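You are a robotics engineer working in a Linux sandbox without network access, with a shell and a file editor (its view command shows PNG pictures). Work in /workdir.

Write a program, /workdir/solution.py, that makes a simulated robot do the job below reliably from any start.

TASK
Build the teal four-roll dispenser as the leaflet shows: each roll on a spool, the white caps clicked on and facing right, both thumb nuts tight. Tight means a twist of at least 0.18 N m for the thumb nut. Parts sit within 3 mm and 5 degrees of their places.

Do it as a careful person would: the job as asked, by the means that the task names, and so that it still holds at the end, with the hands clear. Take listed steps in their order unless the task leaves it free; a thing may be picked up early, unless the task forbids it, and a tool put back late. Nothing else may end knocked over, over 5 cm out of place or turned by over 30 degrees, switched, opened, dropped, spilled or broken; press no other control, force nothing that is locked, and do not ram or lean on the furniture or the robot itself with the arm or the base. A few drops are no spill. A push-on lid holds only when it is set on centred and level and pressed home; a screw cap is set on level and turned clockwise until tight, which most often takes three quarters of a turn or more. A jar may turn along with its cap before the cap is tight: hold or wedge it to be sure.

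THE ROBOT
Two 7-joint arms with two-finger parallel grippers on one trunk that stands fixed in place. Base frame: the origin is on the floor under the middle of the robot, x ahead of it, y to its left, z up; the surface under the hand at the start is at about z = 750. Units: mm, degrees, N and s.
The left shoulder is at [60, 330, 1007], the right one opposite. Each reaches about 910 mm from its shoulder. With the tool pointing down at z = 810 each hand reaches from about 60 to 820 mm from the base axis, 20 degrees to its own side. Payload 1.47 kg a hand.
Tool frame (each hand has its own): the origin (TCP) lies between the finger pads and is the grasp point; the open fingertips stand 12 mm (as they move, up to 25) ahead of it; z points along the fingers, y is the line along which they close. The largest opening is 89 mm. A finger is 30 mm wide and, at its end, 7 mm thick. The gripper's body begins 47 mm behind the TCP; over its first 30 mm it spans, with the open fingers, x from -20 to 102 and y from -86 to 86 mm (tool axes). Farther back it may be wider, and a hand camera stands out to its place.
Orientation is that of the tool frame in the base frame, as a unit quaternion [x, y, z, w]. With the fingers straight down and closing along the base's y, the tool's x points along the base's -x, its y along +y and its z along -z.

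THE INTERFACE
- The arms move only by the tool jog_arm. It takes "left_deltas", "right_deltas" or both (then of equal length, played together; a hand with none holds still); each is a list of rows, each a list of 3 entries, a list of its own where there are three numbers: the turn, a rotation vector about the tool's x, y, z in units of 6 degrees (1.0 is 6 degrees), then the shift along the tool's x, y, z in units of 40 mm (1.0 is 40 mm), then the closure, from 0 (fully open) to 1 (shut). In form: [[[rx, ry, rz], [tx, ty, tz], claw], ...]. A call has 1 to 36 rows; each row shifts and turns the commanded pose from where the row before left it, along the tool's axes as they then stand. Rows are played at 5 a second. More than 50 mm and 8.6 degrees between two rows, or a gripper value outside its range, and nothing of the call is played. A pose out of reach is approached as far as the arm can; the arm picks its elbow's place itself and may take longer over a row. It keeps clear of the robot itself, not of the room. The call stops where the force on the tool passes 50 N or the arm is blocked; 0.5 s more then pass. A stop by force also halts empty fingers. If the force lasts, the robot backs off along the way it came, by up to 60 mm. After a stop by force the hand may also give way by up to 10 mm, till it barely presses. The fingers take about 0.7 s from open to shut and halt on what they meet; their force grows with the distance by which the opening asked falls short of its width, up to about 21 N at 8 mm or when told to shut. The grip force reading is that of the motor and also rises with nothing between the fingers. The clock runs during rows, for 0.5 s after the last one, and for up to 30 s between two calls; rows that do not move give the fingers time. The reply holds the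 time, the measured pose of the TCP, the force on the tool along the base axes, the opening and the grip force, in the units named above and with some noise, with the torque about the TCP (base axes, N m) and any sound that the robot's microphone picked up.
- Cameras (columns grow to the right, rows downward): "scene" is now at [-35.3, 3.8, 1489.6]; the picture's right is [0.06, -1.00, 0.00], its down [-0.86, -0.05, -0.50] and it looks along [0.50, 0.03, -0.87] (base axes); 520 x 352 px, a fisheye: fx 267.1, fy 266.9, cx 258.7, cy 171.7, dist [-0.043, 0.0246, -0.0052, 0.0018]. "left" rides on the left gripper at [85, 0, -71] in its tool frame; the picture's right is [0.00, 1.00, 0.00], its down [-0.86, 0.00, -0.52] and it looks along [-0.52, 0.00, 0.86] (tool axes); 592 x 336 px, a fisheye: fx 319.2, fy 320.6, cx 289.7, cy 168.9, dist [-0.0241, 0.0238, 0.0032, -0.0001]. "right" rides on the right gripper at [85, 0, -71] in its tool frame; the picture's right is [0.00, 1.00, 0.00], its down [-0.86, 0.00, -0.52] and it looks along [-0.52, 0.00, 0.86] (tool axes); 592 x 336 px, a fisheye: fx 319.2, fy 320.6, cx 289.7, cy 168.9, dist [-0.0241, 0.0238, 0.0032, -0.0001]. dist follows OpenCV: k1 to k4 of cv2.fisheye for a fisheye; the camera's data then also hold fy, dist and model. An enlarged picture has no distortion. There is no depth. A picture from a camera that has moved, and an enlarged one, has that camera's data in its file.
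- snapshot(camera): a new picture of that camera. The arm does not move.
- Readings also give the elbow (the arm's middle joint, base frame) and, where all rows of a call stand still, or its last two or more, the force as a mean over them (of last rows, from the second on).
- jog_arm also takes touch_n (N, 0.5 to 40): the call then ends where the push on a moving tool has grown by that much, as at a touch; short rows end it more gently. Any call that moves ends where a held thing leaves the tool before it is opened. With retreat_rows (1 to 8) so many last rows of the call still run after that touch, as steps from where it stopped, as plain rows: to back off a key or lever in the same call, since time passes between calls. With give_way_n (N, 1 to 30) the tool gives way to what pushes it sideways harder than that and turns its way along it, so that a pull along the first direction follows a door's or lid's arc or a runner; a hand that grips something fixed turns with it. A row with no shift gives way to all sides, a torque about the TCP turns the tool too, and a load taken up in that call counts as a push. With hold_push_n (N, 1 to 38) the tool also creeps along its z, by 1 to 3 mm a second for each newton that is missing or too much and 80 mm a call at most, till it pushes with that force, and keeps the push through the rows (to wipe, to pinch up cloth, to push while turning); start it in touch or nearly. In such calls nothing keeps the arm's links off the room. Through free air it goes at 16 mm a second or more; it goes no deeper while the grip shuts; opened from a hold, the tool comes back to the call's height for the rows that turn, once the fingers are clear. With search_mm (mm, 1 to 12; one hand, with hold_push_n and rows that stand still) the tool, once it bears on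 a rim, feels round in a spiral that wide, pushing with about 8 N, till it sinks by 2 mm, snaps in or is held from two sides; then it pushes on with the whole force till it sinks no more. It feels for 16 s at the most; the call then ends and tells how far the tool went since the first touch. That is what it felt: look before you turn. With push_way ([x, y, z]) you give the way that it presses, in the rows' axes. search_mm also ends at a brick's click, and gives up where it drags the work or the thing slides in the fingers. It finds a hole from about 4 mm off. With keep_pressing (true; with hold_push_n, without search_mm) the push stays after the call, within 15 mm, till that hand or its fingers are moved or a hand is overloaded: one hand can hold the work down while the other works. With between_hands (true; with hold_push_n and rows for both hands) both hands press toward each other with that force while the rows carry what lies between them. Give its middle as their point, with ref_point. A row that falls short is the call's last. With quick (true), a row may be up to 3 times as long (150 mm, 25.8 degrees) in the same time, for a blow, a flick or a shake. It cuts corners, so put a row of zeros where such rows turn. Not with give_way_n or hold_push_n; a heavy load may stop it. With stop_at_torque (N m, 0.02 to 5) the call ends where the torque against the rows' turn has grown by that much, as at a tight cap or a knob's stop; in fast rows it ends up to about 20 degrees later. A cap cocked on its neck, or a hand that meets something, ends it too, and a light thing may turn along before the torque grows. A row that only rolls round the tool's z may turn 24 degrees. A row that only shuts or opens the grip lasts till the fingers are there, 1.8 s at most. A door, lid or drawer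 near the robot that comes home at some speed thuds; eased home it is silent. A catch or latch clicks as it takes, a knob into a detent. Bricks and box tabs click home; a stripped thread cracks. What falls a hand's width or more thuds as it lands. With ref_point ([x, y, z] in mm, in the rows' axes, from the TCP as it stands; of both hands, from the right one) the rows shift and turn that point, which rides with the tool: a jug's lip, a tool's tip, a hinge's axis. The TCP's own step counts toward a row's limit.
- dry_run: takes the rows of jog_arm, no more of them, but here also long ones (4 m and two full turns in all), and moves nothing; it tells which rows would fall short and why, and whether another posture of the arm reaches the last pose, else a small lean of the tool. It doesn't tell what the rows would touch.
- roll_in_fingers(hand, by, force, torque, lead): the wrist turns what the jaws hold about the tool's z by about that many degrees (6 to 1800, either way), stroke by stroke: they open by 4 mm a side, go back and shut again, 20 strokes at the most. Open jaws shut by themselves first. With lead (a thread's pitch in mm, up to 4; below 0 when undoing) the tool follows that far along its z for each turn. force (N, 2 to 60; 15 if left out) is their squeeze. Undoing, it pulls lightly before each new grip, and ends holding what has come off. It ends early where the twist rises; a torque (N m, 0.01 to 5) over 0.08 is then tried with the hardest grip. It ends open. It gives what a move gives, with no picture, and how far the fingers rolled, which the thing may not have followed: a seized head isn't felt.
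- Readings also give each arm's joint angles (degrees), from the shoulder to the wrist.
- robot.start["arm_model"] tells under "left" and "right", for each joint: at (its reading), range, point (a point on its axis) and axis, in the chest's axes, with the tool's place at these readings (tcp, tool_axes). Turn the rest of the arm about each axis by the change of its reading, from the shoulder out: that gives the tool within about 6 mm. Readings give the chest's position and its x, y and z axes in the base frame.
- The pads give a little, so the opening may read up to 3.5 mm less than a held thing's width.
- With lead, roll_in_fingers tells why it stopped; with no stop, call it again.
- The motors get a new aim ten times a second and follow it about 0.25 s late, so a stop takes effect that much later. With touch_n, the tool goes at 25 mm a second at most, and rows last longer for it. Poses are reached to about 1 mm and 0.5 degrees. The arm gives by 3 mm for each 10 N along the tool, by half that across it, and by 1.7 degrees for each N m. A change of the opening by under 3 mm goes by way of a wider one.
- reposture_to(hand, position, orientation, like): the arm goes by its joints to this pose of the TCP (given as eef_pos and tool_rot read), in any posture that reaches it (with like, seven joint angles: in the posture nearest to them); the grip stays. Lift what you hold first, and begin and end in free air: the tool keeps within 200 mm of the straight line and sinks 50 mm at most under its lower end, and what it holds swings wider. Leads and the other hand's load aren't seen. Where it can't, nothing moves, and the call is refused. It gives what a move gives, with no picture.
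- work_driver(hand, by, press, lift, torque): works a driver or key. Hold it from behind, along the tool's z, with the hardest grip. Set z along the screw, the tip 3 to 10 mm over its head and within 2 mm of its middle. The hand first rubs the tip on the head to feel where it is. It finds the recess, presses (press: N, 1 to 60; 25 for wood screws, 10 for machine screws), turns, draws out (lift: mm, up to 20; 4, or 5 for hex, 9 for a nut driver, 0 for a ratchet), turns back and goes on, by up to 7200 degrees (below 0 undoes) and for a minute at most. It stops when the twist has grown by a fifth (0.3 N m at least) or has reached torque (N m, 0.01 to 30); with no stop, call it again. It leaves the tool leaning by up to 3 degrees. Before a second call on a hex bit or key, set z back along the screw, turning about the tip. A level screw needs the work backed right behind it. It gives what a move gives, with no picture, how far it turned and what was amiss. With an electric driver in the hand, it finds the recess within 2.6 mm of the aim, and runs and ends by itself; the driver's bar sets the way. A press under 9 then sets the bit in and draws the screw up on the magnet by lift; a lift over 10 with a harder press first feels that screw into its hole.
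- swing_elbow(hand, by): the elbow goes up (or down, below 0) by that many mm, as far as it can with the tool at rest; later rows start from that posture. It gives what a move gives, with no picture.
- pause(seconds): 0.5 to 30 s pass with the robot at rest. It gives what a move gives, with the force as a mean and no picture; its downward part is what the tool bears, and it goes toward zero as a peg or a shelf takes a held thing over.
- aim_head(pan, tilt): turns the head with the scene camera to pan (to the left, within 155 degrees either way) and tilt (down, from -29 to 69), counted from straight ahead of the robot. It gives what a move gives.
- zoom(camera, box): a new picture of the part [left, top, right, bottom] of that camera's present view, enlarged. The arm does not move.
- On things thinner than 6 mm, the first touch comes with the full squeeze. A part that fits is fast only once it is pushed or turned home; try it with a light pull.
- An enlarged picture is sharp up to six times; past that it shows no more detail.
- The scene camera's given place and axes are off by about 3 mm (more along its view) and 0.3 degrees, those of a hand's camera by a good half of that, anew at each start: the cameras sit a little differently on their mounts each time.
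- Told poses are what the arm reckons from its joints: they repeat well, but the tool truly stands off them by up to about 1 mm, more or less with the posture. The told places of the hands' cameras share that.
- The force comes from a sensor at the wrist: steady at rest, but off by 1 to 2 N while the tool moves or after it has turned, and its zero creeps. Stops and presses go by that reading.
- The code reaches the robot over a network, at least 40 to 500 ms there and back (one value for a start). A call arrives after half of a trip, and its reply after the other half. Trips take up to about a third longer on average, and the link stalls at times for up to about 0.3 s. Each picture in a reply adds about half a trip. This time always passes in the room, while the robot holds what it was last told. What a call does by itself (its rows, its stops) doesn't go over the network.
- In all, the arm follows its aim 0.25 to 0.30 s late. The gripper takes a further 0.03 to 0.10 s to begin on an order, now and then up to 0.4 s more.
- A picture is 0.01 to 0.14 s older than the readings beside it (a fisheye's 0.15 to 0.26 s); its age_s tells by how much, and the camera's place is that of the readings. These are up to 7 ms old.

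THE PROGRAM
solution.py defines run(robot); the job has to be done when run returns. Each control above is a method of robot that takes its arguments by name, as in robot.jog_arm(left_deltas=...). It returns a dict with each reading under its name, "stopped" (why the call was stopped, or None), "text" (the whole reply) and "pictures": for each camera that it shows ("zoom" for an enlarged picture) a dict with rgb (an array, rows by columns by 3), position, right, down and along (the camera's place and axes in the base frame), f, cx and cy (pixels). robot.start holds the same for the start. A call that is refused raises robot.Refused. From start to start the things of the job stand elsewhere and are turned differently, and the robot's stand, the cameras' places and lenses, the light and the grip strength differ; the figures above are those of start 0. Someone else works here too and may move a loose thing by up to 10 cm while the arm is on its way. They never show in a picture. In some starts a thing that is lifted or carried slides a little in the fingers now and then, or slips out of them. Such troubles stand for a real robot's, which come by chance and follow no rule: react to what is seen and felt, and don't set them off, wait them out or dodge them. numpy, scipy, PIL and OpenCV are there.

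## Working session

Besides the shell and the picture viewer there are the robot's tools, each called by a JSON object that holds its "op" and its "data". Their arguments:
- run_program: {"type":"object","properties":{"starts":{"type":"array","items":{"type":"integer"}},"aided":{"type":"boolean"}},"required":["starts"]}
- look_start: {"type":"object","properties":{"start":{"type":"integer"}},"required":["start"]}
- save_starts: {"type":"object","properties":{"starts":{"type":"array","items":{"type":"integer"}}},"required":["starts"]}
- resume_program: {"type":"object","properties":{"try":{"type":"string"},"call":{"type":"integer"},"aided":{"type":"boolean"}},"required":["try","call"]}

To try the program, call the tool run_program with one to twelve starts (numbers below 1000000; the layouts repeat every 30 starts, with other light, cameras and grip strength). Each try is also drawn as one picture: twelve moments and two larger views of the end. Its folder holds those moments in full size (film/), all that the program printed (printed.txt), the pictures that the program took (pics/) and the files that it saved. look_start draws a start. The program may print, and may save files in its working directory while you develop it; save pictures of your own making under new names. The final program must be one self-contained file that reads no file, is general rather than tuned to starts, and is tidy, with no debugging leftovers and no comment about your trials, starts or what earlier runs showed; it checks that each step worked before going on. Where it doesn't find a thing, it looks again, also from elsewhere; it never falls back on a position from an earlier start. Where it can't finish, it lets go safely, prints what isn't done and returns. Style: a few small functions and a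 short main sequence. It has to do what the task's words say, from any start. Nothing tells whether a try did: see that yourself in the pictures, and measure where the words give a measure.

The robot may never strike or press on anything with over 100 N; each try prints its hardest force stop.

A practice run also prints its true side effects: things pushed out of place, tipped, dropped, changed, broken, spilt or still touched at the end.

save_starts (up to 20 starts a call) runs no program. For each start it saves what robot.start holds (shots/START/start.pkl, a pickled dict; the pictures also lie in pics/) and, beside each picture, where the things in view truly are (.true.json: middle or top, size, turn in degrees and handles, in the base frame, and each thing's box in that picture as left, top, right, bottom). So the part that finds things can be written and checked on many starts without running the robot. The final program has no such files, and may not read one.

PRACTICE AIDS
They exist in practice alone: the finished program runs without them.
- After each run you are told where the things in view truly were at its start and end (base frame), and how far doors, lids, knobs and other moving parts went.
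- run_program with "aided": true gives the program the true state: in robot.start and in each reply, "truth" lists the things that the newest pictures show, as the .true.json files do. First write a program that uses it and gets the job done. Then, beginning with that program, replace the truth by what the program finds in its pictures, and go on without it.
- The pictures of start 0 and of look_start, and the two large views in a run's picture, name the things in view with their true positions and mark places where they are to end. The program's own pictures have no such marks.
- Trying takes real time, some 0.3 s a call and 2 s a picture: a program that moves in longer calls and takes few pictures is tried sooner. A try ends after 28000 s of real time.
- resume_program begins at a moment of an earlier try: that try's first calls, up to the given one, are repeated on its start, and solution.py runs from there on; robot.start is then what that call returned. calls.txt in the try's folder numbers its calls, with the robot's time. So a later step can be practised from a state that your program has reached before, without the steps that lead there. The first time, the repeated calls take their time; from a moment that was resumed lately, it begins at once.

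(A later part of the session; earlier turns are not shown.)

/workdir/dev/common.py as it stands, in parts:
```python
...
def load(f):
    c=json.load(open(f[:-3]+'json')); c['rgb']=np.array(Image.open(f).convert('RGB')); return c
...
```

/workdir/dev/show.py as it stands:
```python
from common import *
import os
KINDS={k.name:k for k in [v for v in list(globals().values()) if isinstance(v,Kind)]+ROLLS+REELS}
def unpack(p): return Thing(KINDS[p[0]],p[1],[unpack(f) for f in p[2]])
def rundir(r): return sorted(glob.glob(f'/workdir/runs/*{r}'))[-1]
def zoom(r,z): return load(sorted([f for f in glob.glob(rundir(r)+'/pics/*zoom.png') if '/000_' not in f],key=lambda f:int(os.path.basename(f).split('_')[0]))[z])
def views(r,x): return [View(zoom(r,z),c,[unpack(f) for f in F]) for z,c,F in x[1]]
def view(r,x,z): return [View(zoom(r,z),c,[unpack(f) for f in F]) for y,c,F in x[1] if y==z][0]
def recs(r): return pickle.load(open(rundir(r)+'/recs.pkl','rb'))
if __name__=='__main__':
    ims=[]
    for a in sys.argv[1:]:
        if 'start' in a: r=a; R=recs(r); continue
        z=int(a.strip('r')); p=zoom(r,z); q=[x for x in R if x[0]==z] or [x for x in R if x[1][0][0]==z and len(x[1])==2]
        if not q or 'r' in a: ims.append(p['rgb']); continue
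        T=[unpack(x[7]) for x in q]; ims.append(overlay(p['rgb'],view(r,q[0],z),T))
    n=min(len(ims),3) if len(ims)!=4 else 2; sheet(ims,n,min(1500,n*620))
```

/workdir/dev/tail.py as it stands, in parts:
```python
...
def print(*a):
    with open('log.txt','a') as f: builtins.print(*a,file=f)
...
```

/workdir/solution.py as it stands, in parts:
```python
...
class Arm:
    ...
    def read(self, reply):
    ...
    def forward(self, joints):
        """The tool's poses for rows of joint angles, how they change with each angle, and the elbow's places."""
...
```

```bash
cd /workdir && cat src/e_bench.py
```

```text
# ---------------------------------------------------------------- the workbench

class Bench:
    """The arms, and what is known of the things on the table."""

    def __init__(self, robot):
        self.robot = robot
        self.arms = [Arm(robot, side) for side in ("left", "right")]
        self.things, self.missing = [], []
        self.views = []  # close ones, taken since anything was touched
        self.base = self.rack = self.backdrop = None
        self.far_side = np.inf  # where the kit ends
        self.correction = np.eye(4)  # of the head camera's pose
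        self.setbacks, self.dice = 0, np.random.default_rng(0)

    def all(self, kind):
        return [thing for thing in self.things if thing.kind is kind]

    def besides(self, *things):
        return [thing for thing in self.things if thing not in things]

    def neighbours(self, part):
        """What could be moved to make room round a part."""
        return [it for it in self.besides(part) if it.kind.holds and it.kind is not SPOOL and near(it.pose, part.pose, 60)]

    def cloud(self, *without):
        return np.vstack([0 * Z] + [thing.cloud() for thing in self.besides(*without)])

    def lose(self, thing):
        if thing in self.things:
            self.things.remove(thing)
            self.missing.append(thing)
            if thing.kind is SPOOL and thing.fittings:  # its roll may have come off
                self.missing.insert(0, thing.fittings.pop().at(thing.pose))

    def regain(self, thing, pose):
        thing.pose = pose
        self.missing.remove(thing)
        self.things.append(thing)

    def update(self, thing, score, seen):
        if score < SURE:
            self.lose(thing)
            raise Trouble(f"the {thing.kind.name} is not where it was expected")
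        thing.pose = seen.pose

    def efforts(self, arm, poses, opening, cloud, most_lean=1, margin=-1):
        """How awkward each tool pose is (infinite if it won't do), and the joint angles for it."""
        boxes = gripper_boxes(opening, None)
        costs, joints = np.full(len(poses), np.inf), np.zeros((len(poses), 7))
        chosen = np.flatnonzero((corners(boxes) @ poses[:, 2, :3].T + poses[:, 2, 3]).min(0) > TABLE - 2)
        if len(chosen):
            joints[chosen], leans, poses = arm.solve(poses[chosen])
            for k, lean, pose in zip(chosen, leans, poses):
                if lean < most_lean and abs(joints[k, 6]) < 160:
                    strain = norm((joints[k] - USUAL[arm.side])[[2, 4]]) / 30
                    costs[k] = lean + strain + self.crowding(boxes, pose, cloud, margin)
        return costs + min(2 * self.setbacks, 8) * self.dice.random(len(costs)), joints  # vary what has failed

    def crowding(self, boxes, pose, cloud, margin):
        (x, _, z), gaps = apply(pose, corners(boxes)).T, clearances(boxes, pose, cloud)
        if gaps.min() < margin or z.min() < TABLE - 2 or x.min() < TRUNK:
            return np.inf
        overhead = cloud[cloud[:, 2] > z.min() + 12]
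        if len(overhead) and any(clearances(boxes, raised(pose, up), overhead).min() < margin for up in (12, 26, 42)):
            return np.inf
        return (30 / (gaps + 2)).sum() + 3 * max(TABLE + 1 - z.min(), 0) + max(x.max() - self.far_side, 0) / 10

    def easiest(self, arms, poses, opening, cloud, extra=0):
        """The arm and the index of the tool pose that go together best."""
        costs = np.array([costs + extra + norm(joints - arm.joints, axis=1) / 100
                          for arm in arms for costs, joints in [self.efforts(arm, poses, opening, cloud)]])
        if costs.min() == np.inf:
            raise Trouble("the hand has no room")
        return arms[costs.min(1).argmin()], costs.min(0).argmin()

    def park(self, but=None):
        for arm in self.arms:
            if arm is not but:
                arm.park(self.cloud())

    def move(self, arm, pose):
        self.park(but=arm)
        arm.travel(pose, self.cloud())

    def overview(self, share=0.56):
        self.park()
        return View(enlarged(self.robot, "scene", share), self.correction)

    def peer(self, place, distance, earlier=()):
        """A hand camera's view of a place, from another side than the earlier views."""
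        cameras = np.array([shift(place) @ turn(yaw * Z) @ turn(tilt) @ turn(180 * X) @ shift(0, distance / 8, -distance)
                            for yaw in ROUND for tilt in (-25 * X, -5 * X, 15 * X, 22 * Y, -22 * Y)])
        eyes, poses = cameras[:, :3, 3], cameras @ inv(self.arms[0].mount)
        hidden = np.array([1 - visible(place + lattice(15, 10, 5), eye, [self.base]).mean() for eye in eyes])
        sameness = sum((0.7 - norm(eyes - view.eye, axis=1) / distance).clip(0) for view in earlier)
        arm, index = self.easiest(self.arms, poses, WIDEST, self.cloud(), 20 * hidden + 60 * sameness)
        arm.grip(WIDEST)
        self.move(arm, poses[index])
        return arm.look()

    def inspect(self, place):
        """Close views of a place from two sides."""
        self.views = [self.peer(place, 250)]
        self.views.append(self.peer(place, 250, self.views))
        return self.views

    def face_base(self):
        """Turns the head till it sees the base, and then toward it. Returns the base as seen."""
        for pan in (-8, 35, -50):
            self.robot.aim_head(pan=pan + 3 * self.setbacks, tilt=52)
            view = self.overview(0.75)
            middle = apply(view.pose, Z * (TABLE - view.eye[2]) / view.pose[2, 2])
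            score, base = find([view], Thing(BASE), (), middle, 400)
            if score > SURE:
                x, y, z = unit(apply(base.pose, 70 * Y) - view.eye)
                self.robot.aim_head(pan=float(np.degrees(np.arctan2(y, x))), tilt=float(2 - np.degrees(np.arcsin(z))))
                return base
        raise Trouble("the base is not to be seen")

    def find_base(self):
        """Measures the base with a hand's camera, and sets the head's camera right by that."""
        self.base = base = self.face_base()
        self.things = [base]
        self.add(Thing(LEAFLET), self.overview(0.75))
        self.update(base, *find([self.peer(apply(base.pose, 40 * Y), 340)], base, (), base.footing(), 30))
        view = self.overview()
        seen = fit([view], find([view], base, (), base.footing(), 30)[1], (), (20, 20, 10, 0.1, 0.1, 20))
        self.correction = self.correction @ view.correction(seen, base)

    def add(self, thing, view):
        self.update(thing, *find([view], thing, self.things, self.base.footing(), 400))
        self.things.append(thing)

    def rack_matches(self, view, kind, parts):
        """Matches for a rack near its parts, and under each pair of them."""
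        places = [part.footing() for part in parts]
        yield find([view], Thing(kind), self.things, np.mean(places, axis=0), 100)
        for (a, b), hole in itertools.product(itertools.combinations(places, 2), RACK_HOLES[:3]):
            pose = shift(a) @ turn(np.degrees(np.arctan2(*(b - a)[1::-1])) * Z) @ shift(-hole * X)
            yield match([view], [None], Thing(kind, pose), self.things, LEVEL)

    def take_stock(self):
        self.park()
        for arm in self.arms:
            arm.calibrate()
        self.find_base()
        view = self.overview()
        self.add(replace(RACKED_SUPPORTS), view)
        self.things += [Thing(kind if kind is SUPPORT_RACK else SUPPORT, pose) for kind, pose in self.things.pop().pieces()]
        self.missing = [Thing(kind) for kind in (*ROLLS, PLATE, NUT, NUT, *[CAP] * 4, *[SPOOL] * 4)]
        self.seek([view], self.base.place, 420)
        for kind, part in ((SPOOL_RACK, SPOOL), (CAP_RACK, CAP), (PLATE_STAND, PLATE)):
            self.things.append(max(self.rack_matches(view, kind, self.locate(part)), key=first)[1])
        self.rack = self.all(SPOOL_RACK)[0]
        self.far_side = self.cloud(*self.all(LEAFLET))[:, 0].max()
        self.backdrop = view.light.copy()
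        for part in self.things:
            if part.kind.holds:
                view.blot_out(self.backdrop, part)

    def seek(self, views, place, radius):
        for thing in list(self.missing):
            if thing.kind is SPOOL and any(it.kind in ROLLS and near(it.pose, thing.pose, 25) for it in self.things):
                score, seen = 1, thing  # the roll hides it
            else:
                score, seen = find(views, thing, self.things, np.r_[place[:2], TABLE], radius)
            if score > (CERTAIN if thing.strayed and thing.kind.holds else SURE):
                self.regain(thing, seen.pose)

    def recover(self, view, footing, radius):
        """Looks closely wherever a view hints at a missing thing."""
        for thing in self.missing:
            thing.strayed = True
        for thing in list(self.missing):
            if thing in self.missing:
                score, seen = match([view], [None], thing, self.things, thing.kind.spread)
                score, seen = max((score + 0.05, seen), find([view], thing, self.things, footing, radius), key=first)
                if score > 0.15:
                    self.seek(self.inspect(seen.place), seen.place, 60)

    def survey(self):
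        """Checks that each loose thing is where it was last seen, and seeks those that are not."""
        view, self.views = self.overview(), []
        view.discount(self.backdrop)
        for thing in [thing for thing in self.things if thing.kind.holds or thing is self.base]:
            if match([view], [None], thing, self.besides(thing), STILL)[0] < 0.25:
                self.lose(thing)
        self.recover(view, self.base.footing(), 420)

    def locate(self, kind):
        """The things of a kind. Where the head has missed one, a hand's camera looks for it."""
        places = [thing.footing() for thing in self.missing if thing.kind is kind and thing.place.any()]
        for place in [*places, *apply(self.base.pose, box((0, -170, 170), (30, 200), 0))]:
            if any(thing.kind is kind for thing in self.missing):
                self.recover(self.peer(place, 320), np.r_[place[:2], TABLE], 160)
        if not self.all(kind):
            raise Trouble(f"no {kind.name} is to be seen")
        return self.all(kind)

    def free_spots(self):
        """The roomiest points on the table within the kit."""
        kit = ConvexHull(self.cloud(*self.all(LEAFLET))[1:, :2]).equations
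        spots = self.base.footing() + lattice(300, 25)
        spots = spots[within([kit], spots[:, :2], -30)]
        return spots[np.argsort(-KDTree(self.cloud()[:, :2]).query(spots[:, :2])[0])[:5]]


# ---------------------------------------------------------------- picking and placing

SLACK = 12  # how much wider than a part the fingers open


@dataclass
class Grasp:
    cost: float
    arm: Arm
    part: Thing
    pose: np.ndarray
    width: float
    mounts: bool  # whether the part can go to its seat in this grasp


def spun(pose, kind):
    return pose @ np.array([turn(angle * Z) for angle in kind.spins])


def grasps(bench, arms, parts, goal=None):
    """The grasps that bring one of the parts to a goal; without a goal, those that merely lift it."""
    for arm, part in itertools.product(arms, parts):
        kind, cloud, mounts = part.kind, bench.cloud(part), goal is not None
        for hold in kind.holds:
            for tool, cost in hold.for_mounting() if mounts else hold.from_all_sides():
                poses, opening = spun(part.pose, kind) @ tool, hold.width + SLACK
                costs, start = bench.efforts(arm, poses, opening, cloud, 6, 1.5 if mounts and bench.setbacks % 2 else -1)
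                costs += cost + norm(start - arm.joints, axis=1) / 100 + 3 * (arm.side == "right")
                if mounts and costs.min() < np.inf:
                    placing, end = bench.efforts(arm, spun(raised(goal, kind.proud), kind) @ tool, opening, cloud, 0.5)
                    costs += (placing[:, None] + norm(start - end[:, None], axis=2) / 100).min(0)
                if costs.min() < np.inf:
                    yield Grasp(costs.min(), arm, part, poses[costs.argmin()], hold.width, mounts)


def plan(bench, arms, parts, goal):
    """The best grasp, if there is any."""
    options = list(grasps(bench, arms, parts, goal)) or grasps(bench, arms, parts)
    return min(options, key=lambda grasp: grasp.cost, default=None)


def examine(bench, views, part, goal):
    others, views = bench.besides(part), [view for view in views if view.shows(part.cloud()).all()] or views[-1:]
    poses = [part.pose, goal] if goal is not None and near(goal, part.pose, 45) else [part.pose]
    if len(views) > 1 and part.kind in (CAP, NUT):  # they look much the same upside down
        poses.append(part.pose @ turn(180 * X))
    matches = [track(views, part.at(pose), others, LOOSE) for pose in poses]
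    if len(views) == 1 or matches[0][0] < CERTAIN:
        matches.append(find(views, part, others, part.footing(), 25))
    bench.update(part, *likeliest(views, others, matches))


def approach(bench, parts, goal=None):
    """Chooses one of the parts and looks at it from above its grasp. Returns that grasp, if there is any."""
    grasp = plan(bench, bench.arms, parts, goal)
    if parts and not (grasp and (grasp.mounts or bench.views)):
        part = grasp.part if grasp else parts[0]
        examine(bench, bench.inspect(part.place), part, goal)
        grasp = plan(bench, bench.arms, parts, goal)
    for _ in range(4):
        if not grasp:
            break
        arm, seen_from = grasp.arm, grasp.pose
        arm.grip(grasp.width + SLACK)
        bench.move(arm, raised(grasp.pose, 55))
        examine(bench, [*bench.views, arm.look()], grasp.part, goal)
        grasp = plan(bench, [arm], [grasp.part], goal)
        if grasp and near(seen_from, grasp.pose, 15, 35):
            return grasp
    return None


def lift(bench, grasp):
    if not grasp:
        raise Trouble("there is no way to grip it")
    arm, part, bench.views = grasp.arm, grasp.part, []
    bench.lose(part)
    arm.grip(grasp.width + SLACK)
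    arm.posture(raised(grasp.pose, 30))
    arm.jog(arm.solve(grasp.pose[None], arm.joints[None])[2][0], pace=4, touch_n=8)
    if not near(arm.pose, grasp.pose, 3.5, 8):
        raise Trouble("the fingers met something on their way down")
    arm.grip(0)
    if abs(arm.width - grasp.width) > 4.5:
        raise Trouble("the fingers did not close on it")
    miss = offset(np.eye(4), inv(arm.pose) @ grasp.pose) * (1, 0, 1, 0, 1, 0)  # the pads centre the part
    arm.held, arm.taken_from = part.at(nudged(np.eye(4), miss) @ inv(grasp.pose) @ part.pose), part.pose
    arm.rise(25)


def release(arm):
    arm.held = None
    arm.grip(arm.width + SLACK - 2)
    arm.rise(50)


def set_down(bench, arm, pose):
    bench.move(arm, raised(pose, 25))
    arm.jog(pose, pace=3, touch_n=4)
    release(arm)


def stand_up(bench, arm):
    """Sets the held part down where there is room, as upright as the hand can turn it."""
    poses, points = [], np.vstack([arm.held.cloud(), corners(gripper_boxes(arm.width, None))])
    for spot, yaw, tilt in itertools.product(bench.free_spots(), ROUND[::2], [*tilts(*range(-35, 60, 5)), 35 * X, -35 * X]):
        pose = turn(yaw * Z) @ turn(180 * X) @ turn(tilt)
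        poses.append(shift(spot - apply(pose, points)[:, 2].min() * Z) @ pose)
    tilt = np.degrees(np.arccos((poses @ arm.held.pose)[:, 2, 2].clip(-1, 1)))
    set_down(bench, arm, poses[bench.easiest([arm], np.array(poses), arm.width + SLACK, bench.cloud(), tilt)[1]])


def line_up(bench, arm, host, seat):
    """Brings the held part over its seat, looking at both together. Returns the tool pose that seats it."""
    hover = max(arm.held.kind.entry + 12, 35)
    for _ in range(3):
        arm.posture(raised(host.pose @ seat @ inv(arm.held.pose), hover))
        views, held = [arm.look()], arm.held.at(arm.pose @ arm.held.pose)
        bench.update(held, *track(views, held, bench.things, HELD, arm.pose[:3, [2, 0, 1]], range(-24, 25, 4)))
        bench.update(host, *track(views, host, [*bench.besides(host), held], LEVEL))
        arm.held.pose = inv(arm.pose) @ held.pose
        if near(held.pose, raised(host.pose @ seat, hover), 5, 6):
            break
    return host.pose @ seat @ inv(arm.held.pose)


def lower(arm, target):
    """Lowers the held part gently, and feels round for the way in if it bears too early."""
    kind = arm.held.kind
    arm.posture(raised(target, kind.entry + 9))
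    arm.jog(raised(target, -1), pace=1.5, touch_n=4)
    for options in ({}, {"search_mm": 3}):
        if arm.pose[2, 3] > target[2, 3] + kind.drop:
            arm.press(5, **options)


def dip(arm, target, way):
    """Dips one flange of the held reel into its bay and eases the loose support that way, till the other fits too."""
    reel = target @ arm.held.pose
    poses = [nudged(reel, np.r_[ahead * way + height * Z, tilt * np.cross(Z, way)]) @ inv(arm.held.pose)
             for ahead, height, tilt in ((3, 47, 12), (3, 33.6, 12), (6.5, 33.6, 12), (2, 30, 0), (0, 24, 0), (0, -1, 0))]
    arm.posture(poses[0])
    for pose in poses[1:]:
        arm.jog(pose, pace=1.5, touch_n=4)
        if arm.pose[2, 3] > pose[2, 3] + 1.5:
            break


def insert(bench, arm, host, seat):
    """Carries the held part to its seat and lowers it in."""
    kind, seats = arm.held.kind, spun(seat, arm.held.kind)
    poses = raised(host.pose, kind.proud) @ seats @ inv(arm.held.pose)
    index = bench.easiest([arm], poses, arm.width + SLACK - 2, bench.cloud())[1]
    bench.move(arm, raised(poses[index], max(kind.entry + 12, 35)))
    for aside in (0, 1, -1, 2, -2):
        target = line_up(bench, arm, host, shift(aside * X) @ seats[index])
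        if kind in REELS:
            dip(arm, target, -np.sign(seat[0, 3]) * host.pose[:3, 0])
        else:
            lower(arm, target)
        if arm.pose[2, 3] < target[2, 3] + kind.drop:
            return
        arm.rise(12)
    raise Trouble("it does not go in")


def seated(bench, arm, part, host, seat):
    """Looks whether a part sits in its seat."""
    views, proud = [arm.look()], part.kind.proud
    bench.update(host, *max(track(views, host, bench.besides(host), LEVEL), (0.6, host), key=first))
    bench.update(part, *track(views, part, bench.besides(part), LOOSE))
    return any(near(raised(pose, height), part.pose, 2.8, 9) and norm(pose[:3, 2] - part.pose[:3, 2]) < 0.08
               for pose in spun(host.pose @ seat, part.kind) for height in (0, proud / 2, proud))


def check(bench, arm, part, host, seat):
    if not seated(bench, arm, part, host, seat):
        bench.lose(part)
        raise Trouble("it does not sit right")


def mount(bench, parts, host, seat):
    """Sees to it that one of the parts sits in a seat of the host. Returns it, and the arm that hovers over it."""
    goal = host.pose @ seat
    in_the_way = [part for part in parts if near(part.pose, goal, 45)]
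    strays = [part for part in parts if part.strayed and bench.setbacks < 6]
    parts = in_the_way or strays or parts
    grasp = approach(bench, parts, goal)
    if grasp and near(grasp.part.pose, goal, 15) and seated(bench, grasp.arm, grasp.part, host, seat):
        return grasp.part, grasp.arm
    grasp = grasp or approach(bench, bench.neighbours(parts[0]))
    lift(bench, grasp)
    arm, part = grasp.arm, grasp.part
    if not grasp.mounts:
        stand_up(bench, arm)
        raise Trouble(f"the {part.kind.name} had to be set down first")
    part.pose = goal
    insert(bench, arm, host, seat)
    release(arm)
    bench.regain(part, host.pose @ seat)
    check(bench, arm, part, host, seat)
    return part, arm
```

```bash
cd /workdir && cat src/f_job.py
```

```text
# ---------------------------------------------------------------- the job

TRIES = 12
SLOTS = [shift(x, 0, 37) for x in (43, 0, -43)]  # seats in the base's frame
RAIL = shift(0, 100, 57)
STUDS = [shift(x, 100, 69) for x in (70, -70)]
BAYS = [shift(x + 0.2, 0, 56.2) @ turn(-90 * Y) for x in (64.5, 21.5, -21.5, -64.5)]  # left to right, seen from the rail
SOCKETS = [shift(x, 0, 26) for x in RACK_HOLES]  # in the spool rack's frame
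HUB, BORE = shift(-0.5 * Z), shift(11.4 * Z)  # of roll and cap, in the spool's frame


def reach(bench, arm, part, pose, opening):
    """Brings the hand down to a pose given in the frame of an upright round part."""
    poses = spun(shift(part.place), part.kind) @ pose
    pose = poses[bench.easiest([arm], poses, opening, bench.cloud(part))[1]]
    arm.grip(opening)
    bench.move(arm, raised(pose, 30))
    arm.jog(pose, pace=4, touch_n=8)


def tighten(bench, arm, nut):
    hold, = NUT.holds
    reach(bench, arm, nut, hold.tool(0, 0, hold.depth), hold.width + SLACK)
    for _ in range(5):
        reply = arm.read(bench.robot.roll_in_fingers(hand=arm.side, by=1200, lead=1, torque=0.22))
        arm.aim = arm.pose
        if "rose to the torque" in reply["text"]:
            return arm.rise(50)
    raise Trouble("it does not get tight")


def install(bench, kind, seat):
    part, arm = mount(bench, bench.locate(kind), *bench.locate(BASE), seat)
    if kind is NUT:
        tighten(bench, arm, part)
        check(bench, arm, part, bench.base, seat)
    bench.things.remove(part)
    bench.base.fittings.append(part.at(seat))


def rack_spools(bench):
    """Stands each spool that lies about in the nearest free hole of the rack."""
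    spools = bench.locate(SPOOL)
    for k, spool in enumerate(spools):
        gaps = norm([(bench.rack.pose @ SOCKETS)[:, :3, 3] - other.place for other in spools], axis=2)
        if gaps[k].min() > 8:
            mount(bench, [spool], bench.rack, SOCKETS[np.where(gaps.min(0) > 8, gaps[k], np.inf).argmin()])
    return spools


def load_spool(bench, spools, kind):
    """Puts a roll on the nearest spool."""
    roll, = bench.locate(kind)
    spool = min(spools, key=lambda spool: norm(roll.place - spool.place))
    mount(bench, [roll], spool, HUB)
    bench.things.remove(roll)
    spool.fittings.append(roll.at(HUB))


def close_spool(bench, spool):
    """Clicks a cap onto the loaded spool."""
    cap, arm = mount(bench, bench.locate(CAP), spool, BORE)
    reach(bench, arm, cap, shift((5 + fingertip(14)) * Z) @ turn(180 * X), 14)
    clicked = arm.press(20) or bench.views  # or a close look found it sitting there already
    arm.rise(50)
    arm.grip(60)
    if not clicked:
        bench.lose(cap)
        raise Trouble("the cap did not click")
    check(bench, arm, cap, spool, BORE)
    return cap


def build_reel(bench, reel, roll):
    spools = rack_spools(bench)
    if not any(spool.fittings for spool in spools):
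        load_spool(bench, spools, roll)
    spool = max(spools, key=lambda spool: len(spool.fittings))
    cap = close_spool(bench, spool)
    pieces = [Thing(SPOOL, inv(HUB)), Thing(CAP, inv(HUB) @ BORE)]
    bench.things = bench.besides(spool, cap) + [Thing(reel, spool.pose @ HUB, pieces)]


def let_go(bench):
    """Puts down what a hand still holds, and lifts the hands off the work."""
    for arm in bench.arms:
        if arm.held and (arm.taken_from is None or bench.setbacks > 2):
            stand_up(bench, arm)
        elif arm.held:
            set_down(bench, arm, arm.taken_from @ inv(arm.held.pose))
        elif arm.pose[2, 3] < TABLE + 100:
            release(arm)


def attempt(bench, step, *arguments):
    for bench.setbacks in range(TRIES):
        try:
            if bench.setbacks:
                let_go(bench)
            bench.survey()
            return step(bench, *arguments)
        except (Trouble, bench.robot.Refused) as trouble:
            print(f"{arguments[0].name}: {trouble}")
    raise Trouble("gave up")


def leaflet():
    """The steps, in the leaflet's order."""
    steps = [(install, SUPPORT, slot) for slot in SLOTS] + [(install, PLATE, RAIL)]
    steps += [(install, NUT, stud) for stud in STUDS]
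    for roll, reel, bay in zip(ROLLS, REELS, BAYS):
        steps += [(build_reel, reel, roll), (install, reel, bay)]
    return steps


def run(robot):
    bench = Bench(robot)
    bench.take_stock()
    for step in leaflet():
        attempt(bench, *step)
    bench.park()
```

```bash
cd /workdir && cat dev/tail.py dev/b.sh dev/ed.py dev/l.py
```

```text
# ======== development log
import pickle, time, sys, traceback
np.set_printoptions(precision=1,suppress=True,linewidth=200)
class D: truth=[]; n=0; z=-1; t=0; recs=[]; bench=None
class Proxy:
    def __init__(s,r): s.r=r; s.start=r.start; s.Refused=r.Refused
    def __getattr__(s,name):
        def call(**k):
            try: r=getattr(s.r,name)(**k)
            except s.Refused as e: D.n+=1; log('REFUSED',name,k,e); raise
            D.n+=1; D.t=r.get('time',D.t)
            if name=='zoom': D.z+=1; D.truth=r.get('truth') or []
            L=[l.split(';')[0][:100] for l in r['text'].split('\n') if not l.startswith(('left_','right_','time','chest','head','hardest','stops so','truth')) and 'joints allow' not in l and l.strip()]
            side=k.get('hand') or ('left' if 'left_deltas' in k else 'right')
            o={a:b for a,b in k.items() if a in('touch_n','hold_push_n','search_mm','by','torque','stop_at_torque','give_way_n')}
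            if name=='reposture_to' and norm(np.subtract(r[side+'_eef_pos'],k['position']))>3: L.append('SHORT of %s'%np.array(k['position']))
            if name=='reposture_to' and abs(np.subtract(r[side+'_joint angles'],k['like'])).max()>20: L.append('POSTURE %s %s'%(r[side+'_joint angles'],np.array(k['like'])))
            if name not in('zoom','snapshot','aim_head') and (L or o): log('  ',name[:4],*['%s=%s'%x for x in o.items()],np.array(r[side+'_eef_pos']),'F',np.array(r[side+'_force']),'w',r[side+'_grip_width'],*[l.replace('stopped in row','row').replace(' (left hand)','').replace(' (right hand)','').replace('the force on the tool changed by as much as was asked','touch').replace('it sank and bears again, or is held from two sides','sank').replace('tool went since the first touch','went') for l in L])
            return r
        return call
import builtins
def print(*a):
    with open('log.txt','a') as f: builtins.print(*a,file=f)
def log(*a): print('c%d z%d'%(D.n,D.z),*a)
def pack(t): return (t.kind.name,t.pose.copy(),[pack(f) for f in t.fittings])
def err(t,quiet=0):
    N={'support':'reel support','spool':'tape spool','cap':'spool cap'}; k=t.kind
    T=D.truth['things'] if isinstance(D.truth,dict) else D.truth
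    T=[x for x in T if x['name']==N.get(k.name,k.name.replace(' reel',' roll').replace(' roll',' tape roll'))]
    if not T: return ''
    c=apply(t.pose,(k.shape.edges[:,0].min(0)+k.shape.edges[:,0].max(0))/2); x=min(T,key=lambda x:norm(c-x['centre']))
    if quiet and norm(c-x['centre'])<4 and abs(x['tilt']-tilt(t.pose))<8: return ''
    return 'ERR %s t%s'%(c-x['centre'],x['tilt'])
def tilt(p): return np.degrees(np.arccos(np.clip(p[2,2],-1,1)))
def wrap(owner,name):
    def deco(f):
        old=globals()[name] if owner is None else getattr(owner,name)
        new=lambda *a,**k: f(old,*a,**k)
        globals().__setitem__(name,new) if owner is None else setattr(owner,name,new)
    return deco
@wrap(View,'__init__')
def _(old,s,p,c,*a): old(s,p,c,*a); s.z=D.z; s.corr=c
for nm in ('track','find'):
    @wrap(None,nm)
    def _(old,V,t,o,*a,nm=nm):
        r=old(V,t,o,*a); D.recs.append((V[-1].z,[(s.z,s.corr,[pack(x) for x in s.foreground]) for s in V],nm,pack(t),[pack(x) for x in o],a,r[0],pack(r[1]))); return r
@wrap(Bench,'update')
def _(old,s,t,sc,b):
    log('  see',t.kind.name,'%.2f'%sc,b.place,'t%.1f'%tilt(b.pose),'moved',offset(t.pose,b.pose)[:3],err(b)); return old(s,t,sc,b)
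@wrap(Bench,'seek')
def _(old,s,*a):
    M=list(s.missing); n=len(D.recs); old(s,*a); R=[x for x in D.recs[n:] if x[5][1]==a[2]]
    if M and len(M)<12: log('SEEK',*['%s %.2f %s t%.0f %s'%(x[3][0],x[6],x[7][1][:3,3].round().astype(int),tilt(x[7][1]),err(unpack(x[7]),1)) for x in R],*['MISSING '+t.kind.name for t in s.missing])
@wrap(Arm,'calibrate')
def _(old,s): old(s); log('cal',offset(np.eye(4),s.correction))
@wrap(None,'plan')
def _(old,b,*a,**k):
    r=old(b,*a,**k)
    log('  plan',*(['%.1f'%r.cost,r.arm.side,r.part.kind.name,r.pose[:3,3],'z',r.pose[:3,2],'cam',r.pose[:3,0],'w',r.width,'' if r.mounts else 'RESCUE'] if r else ['inf'])); return r
@wrap(None,'match')
def _(old,V,T,t,o,spread,*a):
    r=old(V,T,t,o,spread,*a)
    if spread is STILL and r[0]<.35: log('  weak',t.kind.name,'%.2f'%r[0],t.place)
    return r
@wrap(Bench,'peer')
def _(old,s,*a): a[1]==320 and log('PEER',*a[:2]); return old(s,*a)
@wrap(None,'line_up')
def _(old,b,arm,*a): r=old(b,arm,*a); log('  target',r[:3,3]); return r
@wrap(None,'attempt')
def _(old,b,step,*a):
    D.bench=b; log('STEP',step.__name__,a[0].name,'t=%.0f cpu=%.0f'%(D.t,time.process_time()))
    pickle.dump(dict(things=[pack(t) for t in b.things],missing=[pack(t) for t in b.missing],b={k:v for k,v in vars(b).items() if k in('head','far_side','correction')},arms=[x.correction for x in b.arms],step=D.step),open('state%d.pkl'%D.n,'wb')); D.step+=1
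    D.drop=list(DROPS)
    return old(b,step,*a)
D.step=0; DROPS=(); FAST=False; D.drop=[]; PDROP=1; D.rng=np.random.default_rng()
@wrap(Arm,'travel')
def _(old,s,*a):
    k=[k for k in D.drop if s.held and k in s.held.kind.name]
    if not k: return old(s,*a)
    D.drop.remove(k[0])
    if D.rng.random()>PDROP: return old(s,*a)
    legs=[]; s.posture=lambda *x:legs.append(x); old(s,*a); del s.posture
    P=[s.pose]+[l[0] for l in legs]; w=np.array([norm(offset(p,q)[:3]) for p,q in zip(P,P[1:])]); k=D.rng.choice(len(w),p=w/w.sum())
    for l in legs[:k]: s.posture(*l)
    f=D.rng.random(); o=offset(P[k],P[k+1]); s.posture(nudged(P[k],f*o),s.joints+f*(legs[k][1]-s.joints))
    log('DROP',s.held.kind.name,(s.pose@s.held.pose)[:3,3]); s.opening=s.width+6; h,s.held=s.held,None; s.jog(shift(20*unit(o[:3]))@s.aim,pace=11,rest=2); s.held=h; s.grip(0)
@wrap(None,'tighten')
def _(old,*a):
    if not FAST: old(*a)
RESUME=None; SKIP=(); STOP=99
def unpack(p):
    K={k.name:k for k in [v for v in list(globals().values()) if isinstance(v,Kind)]+ROLLS+REELS}
    return Thing(K[p[0]],p[1],[unpack(f) for f in p[2]])
@wrap(None,'leaflet')
def _(old): return [s for s in old() if s[1].name not in SKIP][D.step:STOP]
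@wrap(Bench,'take_stock')
def _(old,b):
    if not RESUME: old(b); np.save('backdrop.npy',b.backdrop); return
    b.backdrop=np.load('/workdir/runs/'+RESUME[0]+'/backdrop.npy'); np.save('backdrop.npy',b.backdrop)
    S=D.S; b.things=[unpack(p) for p in S['things']]; b.missing=[unpack(p) for p in S['missing']]; vars(b).update(S['b'])
    b.base=b.all(BASE)[0]; b.rack=b.all(SPOOL_RACK)[0]; r=b.robot.pause(seconds=0.5)
    for a,c in zip(b.arms,S['arms']): a.correction=c; a.read(r); a.aim=a.pose; a.opening=min(a.width,89)
@wrap(None,'run')
def _(old,robot):
    r=Proxy(robot)
    if RESUME:
        d='/workdir/runs/'+RESUME[0]; D.S=pickle.load(open(d+'/state%d.pkl'%RESUME[1],'rb')); D.step=D.S['step']
        try: r.start=pickle.load(open(d+'/start.pkl','rb'))
        except OSError: r.start=pickle.load(open('/workdir/shots/0/start.pkl','rb'))
    pickle.dump(r.start,open('start.pkl','wb'))
    try: old(r)
    except Exception: print(traceback.format_exc(-3))
    pickle.dump(D.recs,open('recs.pkl','wb')); log('END t=%.0f cpu=%.0f'%(D.t,time.process_time()))
cd /workdir; cat src/*.py dev/tail.py > solution.py; echo "$1" >> solution.py; python -m pyflakes solution.py 2>/dev/null | grep -v redefin | head; python -m py_compile solution.py
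def edit(f,*pairs):
    f='/workdir/'+f; s=open(f).read()
    for a,b in zip(pairs[::2],pairs[1::2]):
        if isinstance(a,tuple):
            i=s.index(a[0]); j=s.index(a[1],i+1) if a[1] else len(s); s=s[:i]+b+s[j:]
        else:
            assert s.count(a)==1,(s.count(a),a); s=s.replace(a,b)
    open(f,'w').write(s)
import sys,glob,re
for d in sorted(glob.glob('/workdir/runs/%s*'%sys.argv[1])):
    out=['== '+d[-12:]]; last=None
    for l in open(d+'/log.txt'):
        l=re.sub(r'\[ ','[',re.sub(' +',' ',l.strip())); m=re.match(r'c(\d+) z(\d+) (.*)',l); c,z,t=m.groups() if m else ('','',l)
        if t.startswith('DROP'): out.append('\nc%s %s'%(c,re.sub(r'\.\d*','',t)))
        elif t.startswith('SEEK'): out.append('| z%s%s'%(z,t[4:]))
        elif t.startswith('PEER'): out.append('P')
        elif 'RESCUE' in t: out.append('R')
        elif 'plan inf' in t: out.append('X')
        elif re.search('REFUSED|END|blocked|leant|passed|overload|pop|crack',t) or 'POSTURE' in t and 'left the' not in t: out.append('\n'+l[:200])
        elif not m and t and 'slipped out' not in t: out.append('<%s>'%t[:150].split(': ',1)[-1].replace('had to be set down first','SETDOWN').replace('is not where it was expected','GONE').replace('the ',''))
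        elif 'left the tool' in t and 'w 0' in t: out.append('\nc%s SLIP'%c)
    print('\n'.join(x[:int(sys.argv[2]) if sys.argv[2:] else 700] for x in ' '.join(out).split('\n')))
```

```bash
cd /workdir && cat dev/r.sh dev/fake.py; grep -n "c4[23][0-9] " runs/035_start11/log.txt | cut -c1-260 | head -40; sed -n 428,440p runs/035_start11/calls.txt | cut -c1-300
```

```text
# r.sh RUN from to [filter]
awk -v a=$2 -v b=$3 '/^c[0-9]/{n=substr($1,2)+0} n>=a&&n<=b' /workdir/runs/$1/log.txt | grep -E "${4:-.}" | tr -s ' ' | sed 's/\[ /[/g; s/ \]/]/g' | cut -c1-${5:-150}
from show import *
class R:
    Refused=KeyError
def bench_at(r,n):
    R.start=pickle.load(open(rundir(r)+'/start.pkl','rb')); b=Bench(R); S=pickle.load(open(rundir(r)+'/state%d.pkl'%n,'rb'))
    b.things=[unpack(p) for p in S['things']]; vars(b).update(S['b']); b.base=b.all(BASE)[0]; b.rack=b.all(SPOOL_RACK)[0]; return b
def bench_rec(r,x):
    b=bench_at(r,min(int(os.path.basename(f)[5:-4]) for f in glob.glob(rundir(r)+'/state*')))
    t=unpack(x[7]); b.things=[unpack(o) for o in x[4]]+[t]; b.base=b.all(BASE)[0]; return b,t
def pivots(a,j):
    P=a.chest.copy(); out=[]
    for ax,p,d in zip(a.model['axis'],a.model['point'],j-a.model['at']):
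        out.append(apply(P,p)); P=P@shift(p)@turn(ax*d)@shift(-p)
    return np.array(out)
133:c428 z58 SEEK orange reel 0.79 [655  32 769] t166 ERR [-0.9 -0.1  0.2] t16
134:c428 z58   plan 56.1 right orange reel [652.4  40.2 785.8] z [ 0.4 -0.7 -0.6] cam [ 0.6 -0.3  0.7] w 58 
135:c433 z58    repo [ 535.8 -274.8 1435.6] F [-0.1 -0.7 -0.6] w 70.4 the right forearm leant on something, up to 55 N stopped: the arm was blocked (forearm on something outside) SHORT of [ 580.2 -178.7 1339.7] POSTURE [74.9, -30.5, -34.9, 85.3, -49.0, 68.7, 4
137:c434 z58    repo [ 513.4 -245.2 1468.5] F [-0.4 -1.5 -0.6] w 70.4 the right forearm leant on something, up to 7 N
138:c436 z59   plan 57.8 right orange reel [652.4  40.2 785.8] z [ 0.4 -0.7 -0.6] cam [ 0.6 -0.3  0.7] w 58 
139:c437 z59    repo [ 519.8 -271.2 1448.4] F [-0.2 -1.4 -0.5] w 70.4 the right forearm leant on something, up to 39 N stopped: the arm was blocked SHORT of [ 580. -179. 1339.] POSTURE [72.6, -31.7, -30.7, 86.6, -51.8, 69.3, 42.3] [  7.2 -20.8   7.8 109.5  -0.
141:c438 z59    repo [ 507.1 -242.9 1470.7] F [-0.2 -1.5 -0.8] w 70.4 the right forearm leant on something, up to 12 N
428 685.4 s zoom
429 696.6 s jog_arm
430 698.0 s reposture_to
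431 699.5 s reposture_to
432 700.8 s reposture_to
433 702.8 s reposture_to
434 704.3 s reposture_to
435 705.7 s reposture_to
436 705.8 s zoom
437 708.6 s reposture_to
438 710.1 s reposture_to
439 711.4 s reposture_to
440 711.5 s zoom
```

```bash
cd /workdir && ls runs/035_start11 runs/035_start11/film | head -60; grep -h "POSTURE\|blocked\|leant" runs/03*/log.txt | cut -c1-260 | head -30
```

```text
runs/035_start11:
backdrop.npy
calls.txt
film
film.png
log.txt
pics
printed.txt
recs.pkl
solution.py
start.pkl
state120.pkl
state147.pkl
state30.pkl
state390.pkl
state57.pkl
state89.pkl

runs/035_start11/film:
00_0s.png
01_25s.png
02_90s.png
03_114s.png
04_144s.png
05_181s.png
06_251s.png
07_315s.png
08_390s.png
09_487s.png
10_671s.png
11_764s.png
c481 z68    repo [ 382.6  -96.3 1013.4] F [0.1 0.3 0.3] w 88.8 the right forearm leant on something, up to 31 N stopped: the arm was blocked (forearm on something outside) SHORT of [ 403.9 -116.1 1070.1]
green reel: stopped (right hand): the arm was blocked (forearm on something outside); the commanded pose is now the measured one
c482 z68    repo [ 399.4 -102.  1045.1] F [0.1 0.1 0.3] w 88.8 the right forearm leant on something, up to 47 N stopped: the arm was blocked (forearm on something outside) SHORT of [ 428.4 -127.8 1119.8]
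green reel: stopped (right hand): the arm was blocked (forearm on something outside); the commanded pose is now the measured one
c1238 z185    repo [ 424.6  -71.4 1183.3] F [-0.7  0.6  0.5] w 88.8 the right forearm leant on something, up to 12 N
c1239 z185    repo [ 378.   -22.  1098.1] F [-0.1  0.6  0.6] w 88.8 the right forearm leant on something, up to 12 N
c433 z58    repo [ 535.8 -274.8 1435.6] F [-0.1 -0.7 -0.6] w 70.4 the right forearm leant on something, up to 55 N stopped: the arm was blocked (forearm on something outside) SHORT of [ 580.2 -178.7 1339.7] POSTURE [74.9, -30.5, -34.9, 85.3, -49.0, 68.7, 41.1]
orange reel: stopped (right hand): the arm was blocked (forearm on something outside); the commanded pose is now the measured one
c434 z58    repo [ 513.4 -245.2 1468.5] F [-0.4 -1.5 -0.6] w 70.4 the right forearm leant on something, up to 7 N
c437 z59    repo [ 519.8 -271.2 1448.4] F [-0.2 -1.4 -0.5] w 70.4 the right forearm leant on something, up to 39 N stopped: the arm was blocked SHORT of [ 580. -179. 1339.] POSTURE [72.6, -31.7, -30.7, 86.6, -51.8, 69.3, 42.3] [  7.2 -20.8   7.8 109.5  -0.2  2
orange reel: stopped (right hand): the arm was blocked; the commanded pose is now the measured one
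c438 z59    repo [ 507.1 -242.9 1470.7] F [-0.2 -1.5 -0.8] w 70.4 the right forearm leant on something, up to 12 N
c441 z60    repo [ 519.9 -271.8 1448.5] F [-0.4 -1.7 -0.5] w 70.4 the right forearm leant on something, up to 37 N stopped: the arm was blocked SHORT of [ 579.9 -178.9 1339. ] POSTURE [73.1, -31.7, -30.9, 86.3, -52.1, 69.7, 42.2] [  6.5 -20.8   8.4 109.4   0.3
orange reel: stopped (right hand): the arm was blocked; the commanded pose is now the measured one
c442 z60    repo [ 506.6 -242.8 1471. ] F [-0.5 -1.6 -0.9] w 70.4 the right forearm leant on something, up to 14 N
c445 z61    repo [ 499.9 -276.6 1466.3] F [-0.6 -1.6 -0.9] w 70.4 the right forearm leant on something, up to 48 N stopped: the arm was blocked (forearm on something outside) SHORT of [ 580.2 -179.3 1339. ] POSTURE [70.3, -31.8, -28.0, 83.4, -48.0, 71.9, 33.4]
orange reel: stopped (right hand): the arm was blocked (forearm on something outside); the commanded pose is now the measured one
c446 z61    repo [ 497.5 -237.7 1477.3] F [-0.4 -1.4 -1. ] w 70.4 the right forearm leant on something, up to 12 N
c449 z62    repo [ 527.  -273.1 1441.8] F [ 0.1 -1.5 -0.5] w 70.4 the right forearm leant on something, up to 48 N stopped: the arm was blocked (forearm on something outside) SHORT of [ 580.  -178.6 1339.3] POSTURE [74.2, -31.2, -32.8, 85.7, -50.6, 69.6, 41.4]
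orange reel: stopped (right hand): the arm was blocked (forearm on something outside); the commanded pose is now the measured one
c450 z62    repo [ 509.1 -244.1 1470. ] F [ 0.2 -1.7 -0.8] w 70.4 the right forearm leant on something, up to 9 N
c453 z63    repo [ 529.2 -257.8 1434. ] F [-0.5 -2.4 -0.6] w 70.4 the right forearm leant on something, up to 100 N stopped: the arm was blocked (forearm on something outside) SHORT of [ 580.2 -178.8 1339.2] POSTURE [71.5, -30.3, -31.8, 87.9, -48.3, 66.4, 41.7
orange reel: stopped (right hand): the arm was blocked (forearm on something outside); the commanded pose is now the measured one
c457 z64    repo [ 498.9 -275.1 1464.1] F [-0.8 -1.6 -0.7] w 70.4 the right forearm leant on something, up to 50 N stopped: the arm was blocked (forearm on something outside) SHORT of [ 579.5 -179.  1340.1] POSTURE [64.7, -30.5, -26.2, 84.2, -43.9, 69.7, 31.7]
orange reel: stopped (right hand): the arm was blocked (forearm on something outside); the commanded pose is now the measured one
c461 z65    repo [ 501.9 -276.2 1464.2] F [-0.5 -2.  -1. ] w 70.4 the right forearm leant on something, up to 39 N stopped: the arm was blocked SHORT of [ 579.7 -179.  1339.9] POSTURE [71.4, -31.8, -28.7, 83.2, -48.4, 72.3, 33.4] [  3.5 -20.4  10.1 107.5   9.2
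orange reel: stopped (right hand): the arm was blocked; the commanded pose is now the measured one
c462 z65    repo [ 497.1 -238.1 1477. ] F [-0.3 -1.1 -0.9] w 70.4 the right forearm leant on something, up to 14 N
c465 z66    repo [ 519.2 -270.5 1447.9] F [-0.6 -1.  -0.8] w 70.4 the right forearm leant on something, up to 40 N stopped: the arm was blocked SHORT of [ 580.1 -178.9 1339.8] POSTURE [72.7, -31.8, -30.6, 86.7, -51.9, 69.4, 42.9] [  8.9 -20.7   6.5 109.2  -1.1
orange reel: stopped (right hand): the arm was blocked; the commanded pose is now the measured one
```

```bash
cd /workdir && grep -c "POSTURE" runs/0[23]*/log.txt | grep -v ":0"; grep -H "POSTURE" runs/0[23]*/log.txt | grep -v "035_start11" | grep -v "left the" | cut -c1-330 | head; python - <<'E'
import pickle,numpy as np
np.set_printoptions(precision=1,suppress=True,linewidth=200)
s=pickle.load(open('/workdir/runs/035_start11/start.pkl','rb'))
for side in ('left','right'):
    for k,v in s['arm_model'][side].items(): print(side,k,np.array(v).tolist())
E
grep -H "leant" runs/0*/log.txt | cut -d: -f1 | uniq -c
```

```text
runs/029_start2/log.txt:1
runs/035_start11/log.txt:11
left at [40.12, -11.52, -13.12, 119.04, -2.74, 72.18, -151.95]
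left range [[-175.0, 175.0], [-116.0, 118.0], [-175.0, 175.0], [-3.0, 181.0], [-175.0, 175.0], [-95.0, 178.0], [-175.0, 175.0]]
left point [[60.0, 330.0, 0.0], [60.0, 330.0, 0.0], [15.2, 367.7, 287.1], [61.2, 344.5, 297.3], [371.5, 183.1, 266.3], [371.5, 183.1, 266.3], [438.6, 147.3, 169.4]]
left axis [[0.0, 0.0, -1.0], [0.6443, 0.7647, 0.0], [0.1527, -0.1287, -0.9799], [0.4575, 0.8881, -0.0453], [-0.84, 0.4483, 0.3056], [0.4709, 0.8822, 0.0002], [-0.0004, 0.0, 1.0]]
left slides [False, False, False, False, False, False, False]
left tcp [438.7, 147.3, 19.6]
left tool_axes [[-1.0, 0.0008, -0.0004], [0.0008, 1.0, 0.0], [0.0004, 0.0, -1.0]]
right at [39.9, -24.72, -27.0, 125.06, -11.23, 77.52, -162.46]
right range [[-175.0, 175.0], [-116.0, 118.0], [-175.0, 175.0], [-3.0, 181.0], [-175.0, 175.0], [-95.0, 178.0], [-175.0, 175.0]]
right point [[60.0, -330.0, 0.0], [60.0, -330.0, 0.0], [-34.0, -408.6, 266.1], [13.9, -399.6, 285.7], [353.0, -308.3, 285.7], [353.0, -308.3, 285.7], [425.4, -285.5, 188.6]]
right axis [[0.0, 0.0, 1.0], [-0.6415, 0.7671, 0.0], [-0.3208, -0.2683, 0.9084], [-0.2552, 0.9481, 0.1899], [0.9309, 0.294, -0.2167], [-0.3012, 0.9536, -0.0003], [-0.0005, -0.0005, -1.0]]
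right slides [False, False, False, False, False, False, False]
right tcp [425.3, -285.6, 38.8]
right tool_axes [[-1.0, 0.0001, 0.0005], [0.0001, 1.0, -0.0005], [-0.0005, -0.0005, -1.0]]
      4 runs/034_start12/log.txt
     19 runs/035_start11/log.txt
```

View /workdir/runs/035_start11/film/11_764s.png

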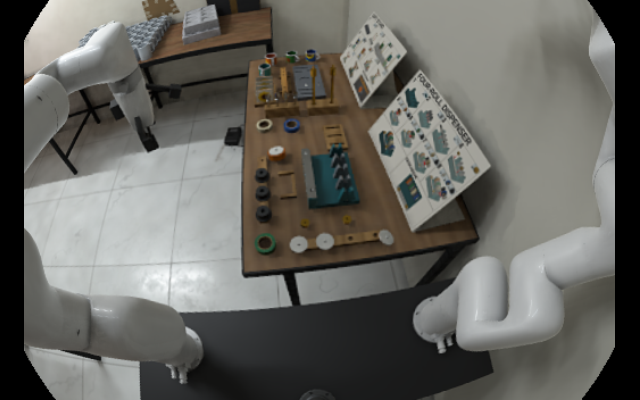

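```bash
cd /workdir && grep -H "POSTURE" runs/029_start2/log.txt | cut -c1-400; grep "POSTURE" runs/035_start11/log.txt | sed 's/.*POSTURE//' | head -4; cat src/*.py > solution.py; cat >> solution.py <<'E'

def run(robot):
    np.set_printoptions(precision=0,suppress=True,linewidth=200)
    a=Arm(robot,'left'); f=open('log.txt','w')
    def go(j):
        j=np.array(j,float); p=a.forward(j[None])[0][0]; j0=a.joints
        try:
            r=a.read(robot.reposture_to(hand='left',position=p[:3,3].tolist(),like=j.tolist(),orientation=Rotation.from_matrix(p[:3,:3]).as_quat().tolist()))
            print('%.0f'%abs(a.joints-j).max(),j0,j,a.joints,r['left_elbow'],file=f)
        except robot.Refused as e: print('REFUSED',j0,j,e,file=f)
    def path(j):
        for q in np.linspace(a.joints,j,2+int(abs(a.joints-j)[:6].max()/25))[1:]: go(q)
    P=np.array((12,0,0,55,0,80,0.))
    for j in ([16,-21,0,110,-3,28,25],[7,-21,8,110,0,28,25],[16,-21,0,110,-3,50,25],[16,-21,0,90,-3,28,25],[16,-10,0,82,-2,54,12],[16,10,0,110,-3,28,25],[16,10,0,110,-3,28,100]):
        path(P); print('TEST',file=f); go(j)
    f.close()
E
```

```text
runs/029_start2/log.txt:c410 z61    repo [576.9 136.9 891.9] F [0.4 0.2 0.1] w 0.0 stopped: the held thing left the tool SHORT of [563.4  54.  892. ] POSTURE [8.4, 58.7, 2.2, 44.9, 23.4, 114.4, 35.2] [31.6 46.2 -0.7 60.5 -5.2 96.  62.2]
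 [74.9, -30.5, -34.9, 85.3, -49.0, 68.7, 41.1] [ 16.  -20.7   0.4 109.7  -3.2  27.6  25.3]
 [72.6, -31.7, -30.7, 86.6, -51.8, 69.3, 42.3] [  7.2 -20.8   7.8 109.5  -0.2  28.3  22.5]
 [73.1, -31.7, -30.9, 86.3, -52.1, 69.7, 42.2] [  6.5 -20.8   8.4 109.4   0.3  28.4  21.9]
 [70.3, -31.8, -28.0, 83.4, -48.0, 71.9, 33.4] [  5.6 -20.4   8.3 108.1   8.8  30.5   7.7]
```

{"op": "run_program", "data": {"starts": [11], "aided": true}}

```text
start 11: the program ran to its end; ended at 43 s after 29 calls; force stops 0; side effects: none; picture: runs/036_start11/film.png
truly, at the start (base frame, mm): reel support middle [762.0, -172.0, 785.0], turned 180.0 degrees; reel support middle [720.0, -172.0, 785.0], turned 180.0 degrees; reel support middle [678.0, -172.0, 785.0], turned 180.0 degrees; tape spool middle [641.0, 126.0, 765.0], turned 158.0 degrees; orange tape roll middle [699.0, -84.0, 759.0], turned 91.0 degrees; tape spool middle [570.0, 83.0, 771.0], turned 180.0 degrees; green tape roll middle [338.0, 83.0, 759.0], turned -177.0 degrees; tape spool middle [500.0, 83.0, 771.0], turned 180.0 degrees; cream tape roll middle [813.0, 73.0, 759.0], turned -96.0 degrees; tape spool middle [430.0, 83.0, 771.0], turned 180.0 degrees; blue tape roll middle [796.0, -27.0, 759.0], turned -6.0 degrees; tear plate middle [501.0, 21.0, 764.0], turned -177.0 degrees; spool cap middle [323.0, -7.0, 765.0], turned 180.0 degrees; spool cap middle [323.0, -77.0, 765.0], turned 180.0 degrees; spool cap middle [323.0, -147.0, 765.0], turned 180.0 degrees; spool cap middle [312.0, -246.0, 761.0], turned -32.0 degrees
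truly, at the end (base frame, mm): reel support middle [762.0, -172.0, 785.0], turned 180.0 degrees; reel support middle [720.0, -172.0, 785.0], turned 180.0 degrees; reel support middle [678.0, -172.0, 785.0], turned 180.0 degrees; tape spool middle [641.0, 126.0, 765.0], turned 158.0 degrees; orange tape roll middle [699.0, -84.0, 759.0], turned 91.0 degrees; tape spool middle [570.0, 83.0, 771.0], turned 180.0 degrees; green tape roll middle [338.0, 83.0, 759.0], turned -177.0 degrees; tape spool middle [500.0, 83.0, 771.0], turned 180.0 degrees; cream tape roll middle [813.0, 73.0, 759.0], turned -96.0 degrees; tape spool middle [430.0, 83.0, 771.0], turned 180.0 degrees; blue tape roll middle [796.0, -27.0, 759.0], turned -6.0 degrees; tear plate middle [501.0, 21.0, 764.0], turned -177.0 degrees; spool cap middle [323.0, -7.0, 765.0], turned 180.0 degrees; spool cap middle [323.0, -77.0, 765.0], turned 180.0 degrees; spool cap middle [323.0, -147.0, 765.0], turned 180.0 degrees; spool cap middle [312.0, -246.0, 761.0], turned -32.0 degrees
```

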